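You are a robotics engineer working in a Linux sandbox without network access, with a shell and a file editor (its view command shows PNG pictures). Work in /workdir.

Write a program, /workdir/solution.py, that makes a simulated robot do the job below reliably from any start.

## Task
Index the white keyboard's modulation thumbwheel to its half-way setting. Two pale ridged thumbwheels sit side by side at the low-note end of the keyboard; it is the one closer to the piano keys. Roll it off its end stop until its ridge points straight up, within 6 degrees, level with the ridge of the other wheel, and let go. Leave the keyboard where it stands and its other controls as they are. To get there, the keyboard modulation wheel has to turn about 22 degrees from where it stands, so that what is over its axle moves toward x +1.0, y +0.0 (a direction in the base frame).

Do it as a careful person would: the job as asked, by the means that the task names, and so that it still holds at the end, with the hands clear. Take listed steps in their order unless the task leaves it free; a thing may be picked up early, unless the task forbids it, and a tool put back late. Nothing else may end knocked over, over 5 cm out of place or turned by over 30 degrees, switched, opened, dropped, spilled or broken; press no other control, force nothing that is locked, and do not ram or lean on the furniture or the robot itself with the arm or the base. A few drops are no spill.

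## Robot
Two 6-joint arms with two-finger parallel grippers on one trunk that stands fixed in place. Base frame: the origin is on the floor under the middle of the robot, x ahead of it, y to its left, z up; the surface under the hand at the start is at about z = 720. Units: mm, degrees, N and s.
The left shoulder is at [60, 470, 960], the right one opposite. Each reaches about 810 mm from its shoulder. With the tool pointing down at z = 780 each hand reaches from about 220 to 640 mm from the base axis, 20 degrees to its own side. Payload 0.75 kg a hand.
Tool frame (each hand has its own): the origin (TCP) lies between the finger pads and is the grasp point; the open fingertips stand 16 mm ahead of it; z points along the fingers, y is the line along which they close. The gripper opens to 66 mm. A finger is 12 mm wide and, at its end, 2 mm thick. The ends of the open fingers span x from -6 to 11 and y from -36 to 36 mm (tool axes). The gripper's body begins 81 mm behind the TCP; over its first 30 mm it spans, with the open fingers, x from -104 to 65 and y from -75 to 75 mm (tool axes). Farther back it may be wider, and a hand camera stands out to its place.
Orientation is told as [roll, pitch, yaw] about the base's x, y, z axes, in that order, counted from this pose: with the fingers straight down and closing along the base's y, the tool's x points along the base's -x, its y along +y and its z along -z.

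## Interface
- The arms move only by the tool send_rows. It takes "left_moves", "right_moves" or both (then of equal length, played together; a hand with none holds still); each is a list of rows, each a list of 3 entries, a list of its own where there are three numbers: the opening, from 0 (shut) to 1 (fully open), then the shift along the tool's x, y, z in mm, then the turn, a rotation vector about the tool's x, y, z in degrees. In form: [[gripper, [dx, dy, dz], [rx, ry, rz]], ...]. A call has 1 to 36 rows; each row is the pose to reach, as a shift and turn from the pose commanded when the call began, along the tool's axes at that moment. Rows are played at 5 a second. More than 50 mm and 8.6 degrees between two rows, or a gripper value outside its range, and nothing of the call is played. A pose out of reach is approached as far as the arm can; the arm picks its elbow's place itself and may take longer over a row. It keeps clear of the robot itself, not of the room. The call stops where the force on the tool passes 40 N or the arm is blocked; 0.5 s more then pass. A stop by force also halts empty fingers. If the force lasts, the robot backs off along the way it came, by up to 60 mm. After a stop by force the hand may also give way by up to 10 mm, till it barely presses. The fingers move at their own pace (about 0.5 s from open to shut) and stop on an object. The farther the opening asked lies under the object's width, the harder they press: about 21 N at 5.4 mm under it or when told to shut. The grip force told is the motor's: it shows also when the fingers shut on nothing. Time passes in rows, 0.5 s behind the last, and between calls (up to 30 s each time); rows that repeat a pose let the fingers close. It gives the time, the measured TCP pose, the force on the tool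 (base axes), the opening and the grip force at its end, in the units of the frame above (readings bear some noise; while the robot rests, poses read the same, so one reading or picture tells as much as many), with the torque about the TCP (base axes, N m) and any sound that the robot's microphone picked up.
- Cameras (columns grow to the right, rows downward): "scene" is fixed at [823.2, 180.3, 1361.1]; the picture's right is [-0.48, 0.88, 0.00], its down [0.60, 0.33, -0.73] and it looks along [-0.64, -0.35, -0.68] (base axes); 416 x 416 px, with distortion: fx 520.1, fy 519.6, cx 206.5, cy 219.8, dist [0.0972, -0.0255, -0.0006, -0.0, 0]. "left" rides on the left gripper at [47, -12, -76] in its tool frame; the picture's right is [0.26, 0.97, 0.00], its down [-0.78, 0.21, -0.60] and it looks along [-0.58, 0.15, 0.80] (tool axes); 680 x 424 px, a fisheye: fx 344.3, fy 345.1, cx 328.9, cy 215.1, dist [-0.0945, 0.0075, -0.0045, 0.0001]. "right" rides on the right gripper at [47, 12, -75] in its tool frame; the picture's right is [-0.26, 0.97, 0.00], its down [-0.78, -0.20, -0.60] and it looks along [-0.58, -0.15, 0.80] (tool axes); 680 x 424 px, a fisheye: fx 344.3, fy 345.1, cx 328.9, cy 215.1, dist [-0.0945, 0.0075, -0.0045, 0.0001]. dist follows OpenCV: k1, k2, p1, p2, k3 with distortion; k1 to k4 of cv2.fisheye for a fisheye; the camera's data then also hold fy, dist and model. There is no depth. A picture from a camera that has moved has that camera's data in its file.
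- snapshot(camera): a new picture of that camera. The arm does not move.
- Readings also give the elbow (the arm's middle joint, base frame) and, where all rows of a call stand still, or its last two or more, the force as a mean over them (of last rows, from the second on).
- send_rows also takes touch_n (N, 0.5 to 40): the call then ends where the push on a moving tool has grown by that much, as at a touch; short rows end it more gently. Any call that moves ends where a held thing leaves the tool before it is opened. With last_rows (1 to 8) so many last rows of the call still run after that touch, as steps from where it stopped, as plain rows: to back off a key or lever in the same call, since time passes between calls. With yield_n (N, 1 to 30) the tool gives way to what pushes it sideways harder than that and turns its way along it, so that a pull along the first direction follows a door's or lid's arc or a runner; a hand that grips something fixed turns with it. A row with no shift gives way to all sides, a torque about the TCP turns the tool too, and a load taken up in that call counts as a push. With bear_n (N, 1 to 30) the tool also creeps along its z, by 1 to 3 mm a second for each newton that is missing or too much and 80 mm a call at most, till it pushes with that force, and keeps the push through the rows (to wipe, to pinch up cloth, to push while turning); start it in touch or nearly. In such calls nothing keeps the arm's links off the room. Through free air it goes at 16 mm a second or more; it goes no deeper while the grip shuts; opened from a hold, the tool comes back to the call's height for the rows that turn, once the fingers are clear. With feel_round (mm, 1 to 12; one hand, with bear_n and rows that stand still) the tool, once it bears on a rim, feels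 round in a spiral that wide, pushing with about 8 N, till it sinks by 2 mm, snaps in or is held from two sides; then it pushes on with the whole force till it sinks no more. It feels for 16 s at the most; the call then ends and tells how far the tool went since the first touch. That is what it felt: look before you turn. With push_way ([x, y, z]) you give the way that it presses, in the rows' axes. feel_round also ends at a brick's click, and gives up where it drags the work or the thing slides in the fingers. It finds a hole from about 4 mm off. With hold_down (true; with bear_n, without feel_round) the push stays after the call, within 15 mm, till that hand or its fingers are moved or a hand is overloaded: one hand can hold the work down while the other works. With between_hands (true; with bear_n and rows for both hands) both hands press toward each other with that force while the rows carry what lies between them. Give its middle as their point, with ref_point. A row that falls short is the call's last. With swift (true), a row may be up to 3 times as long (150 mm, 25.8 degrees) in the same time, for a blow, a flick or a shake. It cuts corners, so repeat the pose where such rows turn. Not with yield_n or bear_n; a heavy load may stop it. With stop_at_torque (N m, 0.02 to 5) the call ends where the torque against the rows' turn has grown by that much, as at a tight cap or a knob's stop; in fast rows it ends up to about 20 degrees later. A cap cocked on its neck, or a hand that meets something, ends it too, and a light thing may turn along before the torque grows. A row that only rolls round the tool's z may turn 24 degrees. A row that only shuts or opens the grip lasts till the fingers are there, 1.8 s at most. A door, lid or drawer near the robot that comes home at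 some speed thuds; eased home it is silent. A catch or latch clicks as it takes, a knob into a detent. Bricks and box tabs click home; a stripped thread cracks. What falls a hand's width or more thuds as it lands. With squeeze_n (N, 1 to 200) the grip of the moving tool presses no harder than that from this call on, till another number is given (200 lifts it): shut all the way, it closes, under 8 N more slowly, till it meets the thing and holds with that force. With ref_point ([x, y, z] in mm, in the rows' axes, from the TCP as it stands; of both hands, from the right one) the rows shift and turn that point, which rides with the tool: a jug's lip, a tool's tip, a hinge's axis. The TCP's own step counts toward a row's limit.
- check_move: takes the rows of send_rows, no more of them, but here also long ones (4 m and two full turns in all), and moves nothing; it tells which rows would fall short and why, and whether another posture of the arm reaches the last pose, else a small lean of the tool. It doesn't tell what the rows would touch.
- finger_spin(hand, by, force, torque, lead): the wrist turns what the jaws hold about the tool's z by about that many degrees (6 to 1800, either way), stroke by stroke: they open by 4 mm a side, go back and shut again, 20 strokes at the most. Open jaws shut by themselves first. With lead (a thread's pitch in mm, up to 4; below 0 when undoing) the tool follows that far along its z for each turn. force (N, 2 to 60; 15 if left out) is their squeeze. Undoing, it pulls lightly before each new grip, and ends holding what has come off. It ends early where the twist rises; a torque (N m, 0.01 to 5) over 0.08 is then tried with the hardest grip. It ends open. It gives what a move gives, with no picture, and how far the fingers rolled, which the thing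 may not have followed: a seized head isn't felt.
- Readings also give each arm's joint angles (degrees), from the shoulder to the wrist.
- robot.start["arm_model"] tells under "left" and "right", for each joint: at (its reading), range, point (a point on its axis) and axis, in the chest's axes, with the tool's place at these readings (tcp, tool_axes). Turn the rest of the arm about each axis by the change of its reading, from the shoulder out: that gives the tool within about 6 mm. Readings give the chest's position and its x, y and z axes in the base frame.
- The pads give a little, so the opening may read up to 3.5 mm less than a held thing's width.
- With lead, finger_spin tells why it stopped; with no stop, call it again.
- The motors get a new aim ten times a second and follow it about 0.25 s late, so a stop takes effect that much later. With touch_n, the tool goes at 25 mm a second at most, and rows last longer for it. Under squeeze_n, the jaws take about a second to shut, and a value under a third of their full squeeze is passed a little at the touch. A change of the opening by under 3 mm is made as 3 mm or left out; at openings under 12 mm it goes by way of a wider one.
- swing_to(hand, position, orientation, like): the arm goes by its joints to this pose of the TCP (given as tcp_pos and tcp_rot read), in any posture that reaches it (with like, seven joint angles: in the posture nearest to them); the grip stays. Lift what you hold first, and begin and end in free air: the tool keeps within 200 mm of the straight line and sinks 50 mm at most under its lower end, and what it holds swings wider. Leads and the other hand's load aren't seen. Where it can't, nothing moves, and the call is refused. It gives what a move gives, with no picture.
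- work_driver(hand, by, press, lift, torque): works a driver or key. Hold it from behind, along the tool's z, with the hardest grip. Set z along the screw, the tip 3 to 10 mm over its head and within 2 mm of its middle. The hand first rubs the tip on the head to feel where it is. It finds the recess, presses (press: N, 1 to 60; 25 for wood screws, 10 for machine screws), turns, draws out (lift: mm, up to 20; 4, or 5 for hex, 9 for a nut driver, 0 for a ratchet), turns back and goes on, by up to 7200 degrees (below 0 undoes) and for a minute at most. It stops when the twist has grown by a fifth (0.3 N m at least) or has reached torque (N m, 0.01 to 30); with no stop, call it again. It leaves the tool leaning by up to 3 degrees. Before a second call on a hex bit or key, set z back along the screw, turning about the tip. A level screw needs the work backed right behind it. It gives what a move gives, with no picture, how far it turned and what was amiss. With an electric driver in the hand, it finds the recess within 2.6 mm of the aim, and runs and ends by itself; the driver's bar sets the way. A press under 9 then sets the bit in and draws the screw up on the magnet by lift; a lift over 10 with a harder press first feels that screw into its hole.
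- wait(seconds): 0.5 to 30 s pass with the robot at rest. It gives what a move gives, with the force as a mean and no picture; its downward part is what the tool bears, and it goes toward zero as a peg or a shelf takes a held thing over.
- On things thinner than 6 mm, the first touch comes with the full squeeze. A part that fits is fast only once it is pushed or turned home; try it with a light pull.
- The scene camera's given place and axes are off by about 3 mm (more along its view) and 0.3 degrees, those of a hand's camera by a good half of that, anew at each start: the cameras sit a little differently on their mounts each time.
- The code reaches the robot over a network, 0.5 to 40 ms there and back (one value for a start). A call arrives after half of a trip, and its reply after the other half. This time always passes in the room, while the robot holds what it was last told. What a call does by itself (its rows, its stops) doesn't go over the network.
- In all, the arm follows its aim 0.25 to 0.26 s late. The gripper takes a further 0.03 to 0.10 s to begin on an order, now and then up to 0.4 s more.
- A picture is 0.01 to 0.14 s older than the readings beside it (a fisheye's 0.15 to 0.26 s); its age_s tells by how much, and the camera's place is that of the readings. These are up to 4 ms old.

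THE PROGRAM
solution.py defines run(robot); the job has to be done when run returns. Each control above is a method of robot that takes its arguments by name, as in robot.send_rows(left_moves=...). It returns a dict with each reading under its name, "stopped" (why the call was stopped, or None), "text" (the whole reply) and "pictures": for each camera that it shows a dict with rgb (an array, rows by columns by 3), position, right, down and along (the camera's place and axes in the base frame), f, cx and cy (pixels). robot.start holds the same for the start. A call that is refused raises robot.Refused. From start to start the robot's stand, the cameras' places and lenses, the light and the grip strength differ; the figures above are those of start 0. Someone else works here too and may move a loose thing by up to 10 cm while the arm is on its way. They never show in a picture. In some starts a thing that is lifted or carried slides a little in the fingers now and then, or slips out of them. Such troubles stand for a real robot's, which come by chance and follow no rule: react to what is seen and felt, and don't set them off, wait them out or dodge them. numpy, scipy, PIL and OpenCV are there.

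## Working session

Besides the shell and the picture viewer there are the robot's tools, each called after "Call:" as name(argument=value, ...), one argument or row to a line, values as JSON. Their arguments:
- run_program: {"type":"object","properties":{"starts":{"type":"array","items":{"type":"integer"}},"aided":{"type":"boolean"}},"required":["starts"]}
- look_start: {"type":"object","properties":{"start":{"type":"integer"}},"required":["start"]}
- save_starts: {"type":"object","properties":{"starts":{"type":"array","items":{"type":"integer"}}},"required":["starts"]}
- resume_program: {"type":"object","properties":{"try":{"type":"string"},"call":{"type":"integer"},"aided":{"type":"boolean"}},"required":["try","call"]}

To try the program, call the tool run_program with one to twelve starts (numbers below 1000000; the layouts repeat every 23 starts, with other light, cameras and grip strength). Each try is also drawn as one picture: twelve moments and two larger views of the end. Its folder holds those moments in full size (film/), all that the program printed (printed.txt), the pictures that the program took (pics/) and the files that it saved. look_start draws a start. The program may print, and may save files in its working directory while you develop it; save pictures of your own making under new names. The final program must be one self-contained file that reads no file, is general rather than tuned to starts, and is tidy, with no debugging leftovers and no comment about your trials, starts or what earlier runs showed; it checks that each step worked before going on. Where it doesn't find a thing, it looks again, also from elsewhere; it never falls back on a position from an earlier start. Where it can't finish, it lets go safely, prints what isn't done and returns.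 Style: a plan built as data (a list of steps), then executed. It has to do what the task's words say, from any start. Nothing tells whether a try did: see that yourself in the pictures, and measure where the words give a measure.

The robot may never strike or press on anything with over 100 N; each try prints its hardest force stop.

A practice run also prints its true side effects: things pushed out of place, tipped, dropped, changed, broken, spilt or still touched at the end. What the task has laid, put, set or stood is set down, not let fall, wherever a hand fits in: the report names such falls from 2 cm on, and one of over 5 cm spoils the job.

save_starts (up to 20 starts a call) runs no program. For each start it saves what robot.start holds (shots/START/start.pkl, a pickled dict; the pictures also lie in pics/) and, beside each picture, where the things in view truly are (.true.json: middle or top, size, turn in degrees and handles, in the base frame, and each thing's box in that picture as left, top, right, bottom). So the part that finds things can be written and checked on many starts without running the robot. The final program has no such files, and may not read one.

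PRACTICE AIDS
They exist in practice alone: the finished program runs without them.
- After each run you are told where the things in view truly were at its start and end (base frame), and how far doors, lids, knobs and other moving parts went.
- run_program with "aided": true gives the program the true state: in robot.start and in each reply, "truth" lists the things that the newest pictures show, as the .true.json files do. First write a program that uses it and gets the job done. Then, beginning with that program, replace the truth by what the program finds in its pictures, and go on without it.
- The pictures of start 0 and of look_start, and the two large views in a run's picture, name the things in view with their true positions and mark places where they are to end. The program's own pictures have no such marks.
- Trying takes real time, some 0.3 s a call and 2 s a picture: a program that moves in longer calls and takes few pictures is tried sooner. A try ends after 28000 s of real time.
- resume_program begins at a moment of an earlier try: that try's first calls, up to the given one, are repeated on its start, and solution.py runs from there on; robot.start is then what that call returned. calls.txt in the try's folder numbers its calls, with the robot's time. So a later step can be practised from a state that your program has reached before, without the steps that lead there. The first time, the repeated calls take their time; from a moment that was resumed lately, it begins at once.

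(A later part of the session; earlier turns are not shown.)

Call:
run_program(
  starts=[0,1,2,4],
  aided=true,
)

```text
start 0: the program ran to its end; ended at 126 s after 134 calls; force stops 0; side effects: none; picture: runs/009_start0/film.png
truly, at the start (base frame, mm): keyboard modulation wheel middle [499.0, -60.0, 759.0], turned to -22.0 degrees (shut -22.0, open 22.0); middle d key middle [497.0, -285.0, 750.0], turned to -0.0 degrees (shut 0.0, open 4.0); middle c key middle [498.0, -263.0, 750.0], turned to -0.0 degrees (shut 0.0, open 4.0); middle e key middle [498.0, -307.0, 750.0], turned to -0.0 degrees (shut 0.0, open 4.0); low b key middle [497.0, -246.0, 750.0], turned to -0.0 degrees (shut 0.0, open 4.0); middle f key middle [497.0, -324.0, 750.0], turned to -0.0 degrees (shut 0.0, open 4.0); middle c sharp key middle [521.0, -274.0, 755.0], turned to -0.0 degrees (shut 0.0, open 4.0); middle d sharp key middle [521.0, -296.0, 755.0], turned to -0.0 degrees (shut 0.0, open 4.0); low a key middle [496.0, -224.0, 750.0], turned to -0.0 degrees (shut 0.0, open 4.0); middle g key middle [496.0, -346.0, 750.0], turned to -0.0 degrees (shut 0.0, open 4.0); low a sharp key middle [521.0, -236.0, 755.0], turned to -0.0 degrees (shut 0.0, open 4.0); middle f sharp key middle [521.0, -334.0, 755.0], turned to -0.0 degrees (shut 0.0, open 4.0); low g key middle [496.0, -203.0, 750.0], turned to -0.0 degrees (shut 0.0, open 4.0); middle a key middle [496.0, -367.0, 750.0], turned to -0.0 degrees (shut 0.0, open 4.0); low g sharp key middle [521.0, -214.0, 755.0], turned to -0.0 degrees (shut 0.0, open 4.0); middle g sharp key middle [521.0, -356.0, 755.0], turned to -0.0 degrees (shut 0.0, open 4.0)
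truly, at the end (base frame, mm): keyboard modulation wheel middle [499.0, -60.0, 759.0], turned to -22.0 degrees (shut -22.0, open 22.0); keyboard scale button middle [488.0, -92.0, 760.0], slid to -0.0 (shut 0.0, open 2.0); keyboard bend wheel middle [508.0, -32.0, 760.0], turned to 0.0 degrees (shut -22.0, open 22.0); keyboard chord button middle [508.0, -92.0, 760.0], slid to -0.0 (shut 0.0, open 2.0); keyboard arpeggio button middle [528.0, -92.0, 760.0], slid to -0.0 (shut 0.0, open 2.0); low c key middle [498.0, -120.0, 750.0], turned to -0.0 degrees (shut 0.0, open 4.0); low c sharp key middle [521.0, -131.0, 755.0], turned to -0.0 degrees (shut 0.0, open 4.0); low d key middle [497.0, -142.0, 750.0], turned to -0.0 degrees (shut 0.0, open 4.0); keyboard octave up button middle [572.0, -52.0, 760.0], slid to -0.0 (shut 0.0, open 2.0); keyboard octave down button middle [572.0, -26.0, 760.0], slid to -0.0 (shut 0.0, open 2.0); low d sharp key middle [521.0, -154.0, 755.0], turned to -0.0 degrees (shut 0.0, open 4.0); low e key middle [498.0, -164.0, 750.0], turned to -0.0 degrees (shut 0.0, open 4.0); keyboard gate knob middle [588.0, -115.0, 766.0], turned to 170.0 degrees (shut 0.0, open 280.0); keyboard tie button middle [600.0, -52.0, 760.0], slid to -0.0 (shut 0.0, open 2.0); low f key middle [497.0, -181.0, 750.0], turned to -0.0 degrees (shut 0.0, open 4.0); keyboard hold button middle [600.0, -26.0, 760.0], slid to -0.0 (shut 0.0, open 2.0)
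truly, parts that move: keyboard modulation wheel turns from -22 (shut) to 22 (open) degrees: -22 at the start, -22 to -22 on the way, -22 at the end; middle d key turns from 0 (shut) to 4 (open) degrees: -0 at the start, -0 to -0 on the way, -0 at the end; middle c key turns from 0 (shut) to 4 (open) degrees: -0 at the start, -0 to -0 on the way, -0 at the end; middle e key turns from 0 (shut) to 4 (open) degrees: -0 at the start, -0 to -0 on the way, -0 at the end; low b key turns from 0 (shut) to 4 (open) degrees: -0 at the start, -0 to -0 on the way, -0 at the end; middle f key turns from 0 (shut) to 4 (open) degrees: -0 at the start, -0 to -0 on the way, -0 at the end; middle c sharp key turns from 0 (shut) to 4 (open) degrees: -0 at the start, -0 to -0 on the way, -0 at the end; middle d sharp key turns from 0 (shut) to 4 (open) degrees: -0 at the start, -0 to -0 on the way, -0 at the end
Setback in 'hover over the rim': the hand's camera has lost the wheel panel
Setback in 'hover over the rim': the hand's camera has lost the wheel panel
Setback in 'hover over the rim': the hand's camera has lost the wheel panel
Setback in 'hover over the rim': the hand's camera has lost the wheel panel
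Setback in 'hover over the rim': the hand's camera has lost the wheel panel
Setback in 'hover over the rim': the hand's camera has lost the wheel panel
Setback in 'hover over the rim': the hand's camera has lost the wheel panel
Setback in 'hover over the rim': the hand's camera has lost the wheel panel
Setback in 'hover over the rim': the hand's camera has lost the wheel panel
The modulation wheel is not known to be half-way. Not done: hover over the rim, roll the wheel, let go, check the ridge, withdraw

start 1: the program ran to its end; ended at 76 s after 115 calls; force stops 0; side effects: none; picture: runs/009_start1/film.png
truly, at the start (base frame, mm): keyboard modulation wheel middle [499.0, 40.0, 759.0], turned to -22.0 degrees (shut -22.0, open 22.0); mono synth tune knob middle [524.0, 201.0, 772.0], turned to 60.0 degrees (shut 0.0, open 280.0); mono synth noise knob middle [554.0, 172.0, 780.0], turned to 30.0 degrees (shut 0.0, open 280.0); low g key middle [496.0, -103.0, 750.0], turned to -0.0 degrees (shut 0.0, open 4.0); low f key middle [497.0, -81.0, 750.0], turned to -0.0 degrees (shut 0.0, open 4.0); mono synth detune knob middle [553.0, 202.0, 780.0], turned to 150.0 degrees (shut 0.0, open 280.0); low a key middle [496.0, -124.0, 750.0], turned to -0.0 degrees (shut 0.0, open 4.0); low e key middle [498.0, -64.0, 750.0], turned to -0.0 degrees (shut 0.0, open 4.0); keyboard bend wheel middle [508.0, 68.0, 760.0], turned to 0.0 degrees (shut -22.0, open 22.0); low d key middle [497.0, -42.0, 750.0], turned to -0.0 degrees (shut 0.0, open 4.0); mono synth tone button middle [526.0, 246.0, 766.0], slid to -0.0 (shut 0.0, open 2.0); low b key middle [497.0, -146.0, 750.0], turned to -0.0 degrees (shut 0.0, open 4.0); keyboard scale button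 middle [488.0, 8.0, 760.0], slid to -0.0 (shut 0.0, open 2.0); mono synth sub wave knob middle [553.0, 232.0, 780.0], turned to 140.0 degrees (shut 0.0, open 280.0); low c key middle [498.0, -20.0, 750.0], turned to -0.0 degrees (shut 0.0, open 4.0); middle c key middle [498.0, -163.0, 750.0], turned to -0.0 degrees (shut 0.0, open 4.0)
truly, at the end (base frame, mm): keyboard modulation wheel middle [509.0, 40.0, 760.0], turned to 1.7 degrees (shut -22.0, open 22.0); keyboard scale button middle [488.0, 8.0, 760.0], slid to -0.0 (shut 0.0, open 2.0); keyboard chord button middle [508.0, 8.0, 760.0], slid to -0.0 (shut 0.0, open 2.0); keyboard bend wheel middle [508.0, 68.0, 760.0], turned to 0.0 degrees (shut -22.0, open 22.0); keyboard arpeggio button middle [528.0, 8.0, 760.0], slid to -0.0 (shut 0.0, open 2.0); low c key middle [498.0, -20.0, 750.0], turned to -0.0 degrees (shut 0.0, open 4.0); low d key middle [497.0, -42.0, 750.0], turned to -0.0 degrees (shut 0.0, open 4.0); low c sharp key middle [521.0, -31.0, 755.0], turned to -0.0 degrees (shut 0.0, open 4.0); low e key middle [498.0, -64.0, 750.0], turned to -0.0 degrees (shut 0.0, open 4.0); low d sharp key middle [521.0, -54.0, 755.0], turned to -0.0 degrees (shut 0.0, open 4.0); keyboard octave up button middle [572.0, 48.0, 760.0], slid to -0.0 (shut 0.0, open 2.0); low f key middle [497.0, -81.0, 750.0], turned to -0.0 degrees (shut 0.0, open 4.0); keyboard octave down button middle [572.0, 74.0, 760.0], slid to -0.0 (shut 0.0, open 2.0); low f sharp key middle [521.0, -91.0, 755.0], turned to -0.0 degrees (shut 0.0, open 4.0); keyboard gate knob middle [588.0, -15.0, 766.0], turned to 170.0 degrees (shut 0.0, open 280.0); low g key middle [496.0, -103.0, 750.0], turned to -0.0 degrees (shut 0.0, open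 4.0)
truly, parts that move: keyboard modulation wheel turns from -22 (shut) to 22 (open) degrees: -22 at the start, -22 to 1.7 on the way, 1.7 at the end; mono synth tune knob turns from 0 (shut) to 280 (open) degrees: 60 at the start, 60 to 60 on the way, 60 at the end; mono synth noise knob turns from 0 (shut) to 280 (open) degrees: 30 at the start, 30 to 30 on the way, 30 at the end; low g key turns from 0 (shut) to 4 (open) degrees: -0 at the start, -0 to -0 on the way, -0 at the end; low f key turns from 0 (shut) to 4 (open) degrees: -0 at the start, -0 to -0 on the way, -0 at the end; mono synth detune knob turns from 0 (shut) to 280 (open) degrees: 150 at the start, 150 to 150 on the way, 150 at the end; low a key turns from 0 (shut) to 4 (open) degrees: -0 at the start, -0 to -0 on the way, -0 at the end; low e key turns from 0 (shut) to 4 (open) degrees: -0 at the start, -0 to -0 on the way, -0 at the end
Setback in 'check the ridge': the ridge stands at -7.3 degrees
Done: the ridge stands +1.6 degrees from that of the other wheel.

start 2: the program ran to its end; ended at 58 s after 74 calls; force stops 0; side effects: none; picture: runs/009_start2/film.png
truly, at the start (base frame, mm): keyboard modulation wheel middle [499.0, -10.0, 759.0], turned to -22.0 degrees (shut -22.0, open 22.0); mono synth tune knob middle [524.0, 152.0, 772.0], turned to 60.0 degrees (shut 0.0, open 280.0); mono synth tone button middle [526.0, 197.0, 766.0], slid to -0.0 (shut 0.0, open 2.0); mono synth sub wave knob middle [553.0, 182.0, 780.0], turned to 140.0 degrees (shut 0.0, open 280.0); mono synth sub octave knob middle [552.0, 212.0, 780.0], turned to 70.0 degrees (shut 0.0, open 280.0); mono synth detune knob middle [553.0, 152.0, 780.0], turned to 150.0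 degrees (shut 0.0, open 280.0); mono synth drive knob middle [549.0, 248.0, 780.0], turned to 60.0 degrees (shut 0.0, open 280.0); mono synth noise knob middle [554.0, 122.0, 780.0], turned to 30.0 degrees (shut 0.0, open 280.0); mono synth resonance knob middle [548.0, 280.0, 780.0], turned to 80.0 degrees (shut 0.0, open 280.0); mono synth wave knob middle [582.0, 183.0, 790.0], turned to 70.0 degrees (shut 0.0, open 280.0); mono synth range knob middle [582.0, 213.0, 790.0], turned to 140.0 degrees (shut 0.0, open 280.0); mono synth width knob middle [583.0, 153.0, 790.0], turned to 140.0 degrees (shut 0.0, open 280.0); mono synth level knob middle [583.0, 123.0, 790.0], turned to 200.0 degrees (shut 0.0, open 280.0); mono synth cutoff knob middle [579.0, 264.0, 789.0], turned to 120.0 degrees (shut 0.0, open 280.0); mono synth drift knob middle [550.0, 316.0, 780.0], turned to 90.0 degrees (shut 0.0, open 280.0); keyboard bend wheel middle [508.0, 18.0, 760.0], turned to 0.0 degrees (shut -22.0, open 22.0)
truly, at the end (base frame, mm): keyboard modulation wheel middle [508.0, -10.0, 760.0], turned to 1.0 degrees (shut -22.0, open 22.0); keyboard scale button middle [488.0, -42.0, 760.0], slid to -0.0 (shut 0.0, open 2.0); keyboard chord button middle [508.0, -42.0, 760.0], slid to -0.0 (shut 0.0, open 2.0); keyboard bend wheel middle [508.0, 18.0, 760.0], turned to 0.0 degrees (shut -22.0, open 22.0); keyboard arpeggio button middle [528.0, -42.0, 760.0], slid to -0.0 (shut 0.0, open 2.0); low c key middle [498.0, -70.0, 750.0], turned to -0.0 degrees (shut 0.0, open 4.0); low d key middle [497.0, -92.0, 750.0], turned to -0.0 degrees (shut 0.0, open 4.0); low c sharp key middle [521.0, -81.0, 755.0], turned to -0.0 degrees (shut 0.0, open 4.0); low e key middle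 [498.0, -114.0, 750.0], turned to -0.0 degrees (shut 0.0, open 4.0); low d sharp key middle [521.0, -103.0, 755.0], turned to -0.0 degrees (shut 0.0, open 4.0); keyboard octave up button middle [572.0, -2.0, 760.0], slid to -0.0 (shut 0.0, open 2.0); low f key middle [497.0, -131.0, 750.0], turned to -0.0 degrees (shut 0.0, open 4.0); keyboard octave down button middle [572.0, 24.0, 760.0], slid to -0.0 (shut 0.0, open 2.0); keyboard gate knob middle [588.0, -65.0, 766.0], turned to 170.0 degrees (shut 0.0, open 280.0); low f sharp key middle [521.0, -141.0, 755.0], turned to -0.0 degrees (shut 0.0, open 4.0); low g key middle [496.0, -153.0, 750.0], turned to -0.0 degrees (shut 0.0, open 4.0)
truly, parts that move: keyboard modulation wheel turns from -22 (shut) to 22 (open) degrees: -22 at the start, -22 to 1 on the way, 1 at the end; mono synth tune knob turns from 0 (shut) to 280 (open) degrees: 60 at the start, 60 to 60 on the way, 60 at the end; mono synth tone button slides from 0 (shut) to 2 (open) mm: -0 at the start, -0 to -0 on the way, -0 at the end; mono synth sub wave knob turns from 0 (shut) to 280 (open) degrees: 140 at the start, 140 to 140 on the way, 140 at the end; mono synth sub octave knob turns from 0 (shut) to 280 (open) degrees: 70 at the start, 70 to 70 on the way, 70 at the end; mono synth detune knob turns from 0 (shut) to 280 (open) degrees: 150 at the start, 150 to 150 on the way, 150 at the end; mono synth drive knob turns from 0 (shut) to 280 (open) degrees: 60 at the start, 60 to 60 on the way, 60 at the end; mono synth noise knob turns from 0 (shut) to 280 (open) degrees: 30 at the start, 30 to 30 on the way, 30 at the end
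Setback in 'hover over the rim': the hand's camera has lost the wheel panel
Done: the ridge stands +0.9 degrees from that of the other wheel.

start 4: the program ran to its end; ended at 58 s after 75 calls; force stops 0; side effects: none; picture: runs/009_start4/film.png
truly, at the start (base frame, mm): keyboard modulation wheel middle [499.0, 40.0, 759.0], turned to -22.0 degrees (shut -22.0, open 22.0); middle d key middle [497.0, -185.0, 750.0], turned to -0.0 degrees (shut 0.0, open 4.0); middle c key middle [498.0, -163.0, 750.0], turned to -0.0 degrees (shut 0.0, open 4.0); low b key middle [497.0, -146.0, 750.0], turned to -0.0 degrees (shut 0.0, open 4.0); middle e key middle [498.0, -207.0, 750.0], turned to -0.0 degrees (shut 0.0, open 4.0); low a key middle [496.0, -124.0, 750.0], turned to -0.0 degrees (shut 0.0, open 4.0); middle f key middle [497.0, -224.0, 750.0], turned to -0.0 degrees (shut 0.0, open 4.0); middle c sharp key middle [521.0, -174.0, 755.0], turned to -0.0 degrees (shut 0.0, open 4.0); low g key middle [496.0, -103.0, 750.0], turned to -0.0 degrees (shut 0.0, open 4.0); middle d sharp key middle [521.0, -196.0, 755.0], turned to -0.0 degrees (shut 0.0, open 4.0); low a sharp key middle [521.0, -136.0, 755.0], turned to -0.0 degrees (shut 0.0, open 4.0); middle g key middle [496.0, -246.0, 750.0], turned to -0.0 degrees (shut 0.0, open 4.0); low g sharp key middle [521.0, -114.0, 755.0], turned to -0.0 degrees (shut 0.0, open 4.0); middle f sharp key middle [521.0, -234.0, 755.0], turned to -0.0 degrees (shut 0.0, open 4.0); low f key middle [497.0, -81.0, 750.0], turned to -0.0 degrees (shut 0.0, open 4.0); middle a key middle [496.0, -267.0, 750.0], turned to -0.0 degrees (shut 0.0, open 4.0)
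truly, at the end (base frame, mm): keyboard modulation wheel middle [510.0, 40.0, 760.0], turned to 3.6 degrees (shut -22.0, open 22.0); keyboard scale button middle [488.0, 8.0, 760.0], slid to -0.0 (shut 0.0, open 2.0); keyboard chord button middle [508.0, 8.0, 760.0], slid to -0.0 (shut 0.0, open 2.0); keyboard bend wheel middle [508.0, 68.0, 760.0], turned to 0.0 degrees (shut -22.0, open 22.0); keyboard arpeggio button middle [528.0, 8.0, 760.0], slid to -0.0 (shut 0.0, open 2.0); low c key middle [498.0, -20.0, 750.0], turned to -0.0 degrees (shut 0.0, open 4.0); low d key middle [497.0, -42.0, 750.0], turned to -0.0 degrees (shut 0.0, open 4.0); low c sharp key middle [521.0, -31.0, 755.0], turned to -0.0 degrees (shut 0.0, open 4.0); low e key middle [498.0, -64.0, 750.0], turned to -0.0 degrees (shut 0.0, open 4.0); low d sharp key middle [521.0, -54.0, 755.0], turned to -0.0 degrees (shut 0.0, open 4.0); keyboard octave up button middle [572.0, 48.0, 760.0], slid to -0.0 (shut 0.0, open 2.0); low f key middle [497.0, -81.0, 750.0], turned to -0.0 degrees (shut 0.0, open 4.0); keyboard octave down button middle [572.0, 74.0, 760.0], slid to -0.0 (shut 0.0, open 2.0); keyboard gate knob middle [588.0, -15.0, 766.0], turned to 170.0 degrees (shut 0.0, open 280.0); low f sharp key middle [521.0, -91.0, 755.0], turned to -0.0 degrees (shut 0.0, open 4.0); low g key middle [496.0, -103.0, 750.0], turned to -0.0 degrees (shut 0.0, open 4.0)
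truly, parts that move: keyboard modulation wheel turns from -22 (shut) to 22 (open) degrees: -22 at the start, -22 to 3.6 on the way, 3.6 at the end; middle d key turns from 0 (shut) to 4 (open) degrees: -0 at the start, -0 to -0 on the way, -0 at the end; middle c key turns from 0 (shut) to 4 (open) degrees: -0 at the start, -0 to -0 on the way, -0 at the end; low b key turns from 0 (shut) to 4 (open) degrees: -0 at the start, -0 to -0 on the way, -0 at the end; middle e key turns from 0 (shut) to 4 (open) degrees: -0 at the start, -0 to -0 on the way, -0 at the end; low a key turns from 0 (shut) to 4 (open) degrees: -0 at the start, -0 to -0 on the way, -0 at the end; middle f key turns from 0 (shut) to 4 (open) degrees: -0 at the start, -0 to -0 on the way, -0 at the end; middle c sharp key turns from 0 (shut) to 4 (open) degrees: -0 at the start, -0 to -0 on the way, -0 at the end
Setback in 'hover over the rim': the hand's camera has lost the wheel panel
Done: the ridge stands +3.5 degrees from that of the other wheel.
```

```bash
cd /workdir && cat > tr.sh <<'E'
#!/bin/bash
# compact trace: one line per step
sed -e 's/  */ /g' -e 's/r,a \[[^]]*\] //' -e 's/angle //' -e 's/ tip//' -e 's/ n [0-9]* [0-9]*//g' -e 's/None//' $1/trace.txt | awk '/^ /{printf "%s;",$0;next}{printf "\n%s:",$0}'; echo
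E
chmod +x tr.sh; for s in 0 1 2 4; do ./tr.sh runs/009_start$s; done
```

```text
FAULT ('goal', 8):
find the keyboard: search radial 0.86 [510. -66. 758.];
reach over the wheels: search fisheye 0.68 [512. -66. 746.]; [-60.4 4.6 102.4] ;
read the wheels: [-56. 11.6 64.6] ;
find the fingertips: [-41.1 15.4 41.7] -22.1; fingers 26 27 [10.13 -0.85 16.62];
hover over the rim: [-39.4 -1.1 22.9] -22.1; search fisheye 0.52 [512. -72. 746.];  r,a None -22.1;
read the wheels: [-50. 5.3 70.4] -22.1; [-56.2 9.1 72.7] -22.1;
find the fingertips: [-42.6 19.2 52.8] -22.2; [-40.6 17.9 43.3] -22.2; fingers 25 27 [10.12 -0.85 16.62];
hover over the rim: search fisheye 0.55 [512. -72. 746.];  r,a None -22.2;
read the wheels: [-52. 7. 70.9] -22.2;
find the fingertips: [-44.9 15.6 54.9] -22.1; [-43.1 15. 41.2] -22.1; fingers 17 27 [10.14 -0.86 16.63]; [-36.4 23.1 37.9] -22.1; fingers 26 27 [10.12 -0.86 16.65];
hover over the rim: [-37.4 -2.6 18.4] -22.1; search fisheye 0.5 [512. -72. 746.];  r,a None -22.1;
read the wheels: [-49.3 6.6 72.2] -22.1; [-55.3 9.6 74.3] -22.1; [-55.4 12.6 74.5] -22.1; [-55.9 12.6 66.4] -22.1;
find the fingertips: [-42.6 15.7 40.6] -22.3; fingers 17 27 [10.15 -0.86 16.62]; [-36.9 21.1 37.3] -22.3; fingers 26 27 [10.13 -0.84 16.6 ];
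hover over the rim: [-38. -1.1 18.7] -22.3; search fisheye 0.51 [512. -72. 746.];  r,a None -22.3;
read the wheels: [-48.2 6.1 72.7] -22.3; [-56.8 8.4 70.2] -22.3;
find the fingertips: [-43.2 17.4 53.9] -22.1; [-41.7 16.7 41.4] -22.1; fingers 22 27 [10.13 -0.85 16.64];
hover over the rim: search fisheye 0.53 [512. -72. 746.];  r,a None -22.1;
read the wheels: [-53.8 6.7 68. ] -22.1;
find the fingertips: [-43.9 14.6 57.2] -22.2; [-42. 16.6 40.5] -22.2; fingers 19 27 [10.14 -0.85 16.62]; [-36.9 22.5 37.2] -22.2; fingers 25 27 [10.12 -0.86 16.66];
hover over the rim: [-38.1 -1.3 18.6] -22.2; search fisheye 0.5 [514. -74. 746.];  r,a None -22.2;
read the wheels: [-48.9 5.3 69.6] -22.2; [-56.8 9. 72.3] -22.2;
find the fingertips: [-42.4 19.5 53.3] -22.2; [-40.5 18.2 45.4] -22.2; [-41.5 17.2 42.6] -22.2; fingers 22 27 [10.13 -0.85 16.64];
hover over the rim: search fisheye 0.52 [512. -72. 746.];  r,a None -22.2;
read the wheels: [-54.9 5.7 66.8] -22.2;
find the fingertips: [-43.8 15.6 60.5] -22.1; [-42.4 16.2 41.4] -22.1; fingers 18 27 [10.15 -0.85 16.63]; [-36. 22.5 36.5] -22.1; fingers 26 27 [10.12 -0.86 16.65];
hover over the rim: [-38.1 -2.5 16.6] -22.1; search fisheye 0.51 [512. -72. 746.];  r,a None -22.1;
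read the wheels: [-49.9 6.6 71.7] -22.1; [-57.7 8.8 70.7] -22.1;
find the fingertips: [-42.7 17.3 53.8] -22.1; [-41.8 16.2 42. ] -22.1; fingers 20 27 [10.13 -0.85 16.63];
hover over the rim: search fisheye 0.54 [514. -72. 746.];  r,a None -22.1;

FAULT ('goal', -8):
find the keyboard: search radial 0.86 [504. 38. 758.];
reach over the wheels: search fisheye 0.74 [504. 28. 758.]; [-55.5 13.8 98.5] ;
read the wheels: [-51.9 5.3 72.4] ; [-54.9 12.4 62.1] ;
find the fingertips: [-44.2 20.1 41.2] -22.2; [-42. 16.8 41.2] -22.2; fingers 23 26 [ 7.52 -1.22 16.7 ];
hover over the rim: [-33.1 1. 39.2] -22.2; [-26. 0.4 25.9] -22.2; [-23.2 1.1 25.2] -22.2; [-15.6 2.6 20.3] -22.2; [-11.4 1.5 14.3] -22.2; [-8.2 1.1 11.8] -22.2;
roll the wheel: [-7.6 1. 9.9] -22.2; [-6.9 0.7 9.8] -21.9; [-5.3 0.4 10.1] -20.6; [-4.3 0.2 10.3] -17.6; [-3.9 0.1 10.3] -15.8; [-2.9 0.1 10.5] -14.9; [-0.7 0.1 10.6] -13.0; [ 0.3 0.1 10.7] -9.1;
let go:
check the ridge: [-52.4 6.9 71.7] -7.3; [-56.8 12.6 66.3] -7.3;
read the wheels: [-57. 13.1 66.3] -7.3;
find the fingertips: [-41.6 15.4 60.6] -7.2; [-41.3 16.2 42.5] -7.2; fingers 27 26 [ 7.47 -1.2 16.75];
hover over the rim: [-27.6 -1.4 39.7] -7.2; [-25.2 -0.1 39.5] -7.2; [-16.9 4.6 25.4] -7.2; [-13.9 0. 26.1] -7.2; [-9. 2.7 19.8] -7.2; [-2.7 1. 15.4] -7.2; [ 0. 1.3 12.7] -7.2;
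roll the wheel: [ 0.3 1. 11.1] -7.2; [ 1.8 0.5 10.7] -7.1; [ 2.3 0.2 10.6] -6.7; [ 3.3 0.1 10.5] -6.9; [ 4. 0.1 10.4] -5.4; [ 4.4 -0.6 10.4] -4.0; [ 4.8 -0.8 10.3] -3.5; [ 5.6 -0.5 10.2] -3.7; [ 6.1 -0.6 10.2] -3.5; [ 6.8 0.2 10. ] -3.5; [7.6 0.5 9.8] -3.9; [8. 1. 9.7] -3.9; [8.2 1. 9.6] -3.7; [9.2 2. 9.4] -3.7; [9.3 1.9 9.3] -3.4; [9.8 2. 9.2] -3.4; [10. 1.9 9.1] -3.3; [10.3 1.7 9. ] -3.1; [10.5 1.6 8.9] -2.6; [12.1 1.9 8.3] -2.1;
let go:
check the ridge: [-53.7 6.4 71.4] 1.4;
withdraw:

FAULT ('blind',):
find the keyboard: search radial 0.73 [502. -20. 758.]; search radial 0.73 [502. -20. 758.]; search fisheye 0.68 [512. -6. 758.];
reach over the wheels: search fisheye 0.72 [512. -10. 746.]; [-50.9 11.9 101.7] ;
read the wheels: [-54. 14. 71.5] ;
find the fingertips: [-45.4 11.6 37.2] -22.1; [-42.3 14.7 40.2] -22.1; fingers 23 27 [ 5.83 -0.44 19.53];
hover over the rim: search fisheye 0.6 [510. -12. 746.];  r,a None -22.1;
read the wheels: [-51.4 14.2 75. ] -22.1; [-54.4 14.5 73.6] -22.1;
find the fingertips: [-44.9 13.3 49.5] -22.1; [-41.1 16.5 42.9] -22.1; fingers 22 24 [ 5.86 -0.45 19.54];
hover over the rim: [-39.2 -1.6 20.9] -22.1; [-34.8 0.7 25.6] -22.1; [-21.7 2.4 37. ] -22.1; [-21.4 1.3 26.3] -22.1; [-15.8 0.8 20.3] -22.1; [-10.6 2.3 15.4] -22.1; [-8.2 0.7 10.2] -22.1;
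roll the wheel: [-7.6 1.4 9.4] -22.1; [-6.9 1.6 9.5] -21.6; [-6. 1.7 9.7] -21.0; [-4. 1.7 10.1] -19.2; [-2.4 1.7 10.2] -15.3; [-1.8 1.8 10.3] -12.4; [-1.1 1.8 10.3] -11.2; [ 0.1 1.8 10.3] -9.9; [ 1.8 1.7 10.3] -7.8; [ 2.1 1.7 10.3] -4.6; [ 2.3 1.7 10.3] -4.1; [ 4.4 1.7 10.2] -3.7;
let go:
check the ridge: [-50.5 17.8 68.6] -0.1;
withdraw:

FAULT ('moved', (-60, -80)):
find the keyboard: search radial 0.77 [506. 44. 758.];
reach over the wheels: search fisheye 0.75 [508. 37. 758.]; [-117.8 -73. 98. ] ;
read the wheels: [-57.8 14.1 66.6] ;
find the fingertips: [-41. 16.7 42.3] -25.8; fingers 25 23 [11.57 0.54 14.58];
hover over the rim: [-43. -2.2 11.7] -25.8; search fisheye 0.56 [506. 37. 746.];  r,a None -25.8;
read the wheels: [-53.6 8.5 69.4] -25.8;
find the fingertips: [-42.7 19.7 68.2] -22.3; [-42.5 16.7 41.9] -22.3; fingers 20 23 [11.56 0.54 14.58];
hover over the rim: [-40.7 -3.6 9.7] -22.3; [-32.9 5.1 31.9] -22.3; [-31.7 2.4 29.2] -22.3; [-23.5 1.2 34.1] -22.3; [-23.1 1.1 25.6] -22.3; [-16.1 2.2 19.6] -22.3; [-11.4 2.1 14.4] -22.3; [-8.3 0.6 11.3] -22.3;
roll the wheel: [-7.4 1.7 10.2] -22.3; [-6.8 1.9 9.4] -22.2; [-5.5 2.2 9.6] -22.5; [-4.6 2.3 9.8] -20.7; [-2.7 2.6 10. ] -21.6; [-2. 2.6 10. ] -15.4; [-0.7 2.6 10.1] -13.9; [-0.2 2.6 10.1] -11.4; [ 1.4 2.6 10.1] -10.5; [ 2.8 2.5 10. ] -7.1; [ 3.2 2.6 10. ] -4.2; [4.6 3.6 9.8] -3.7; [5.2 3.8 9.7] -3.6; [5.9 3.1 9.6] -3.8; [9. 0.9 8.8] -3.6;
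let go:
check the ridge: [-55.6 13.3 65. ] 3.3;
withdraw:
```

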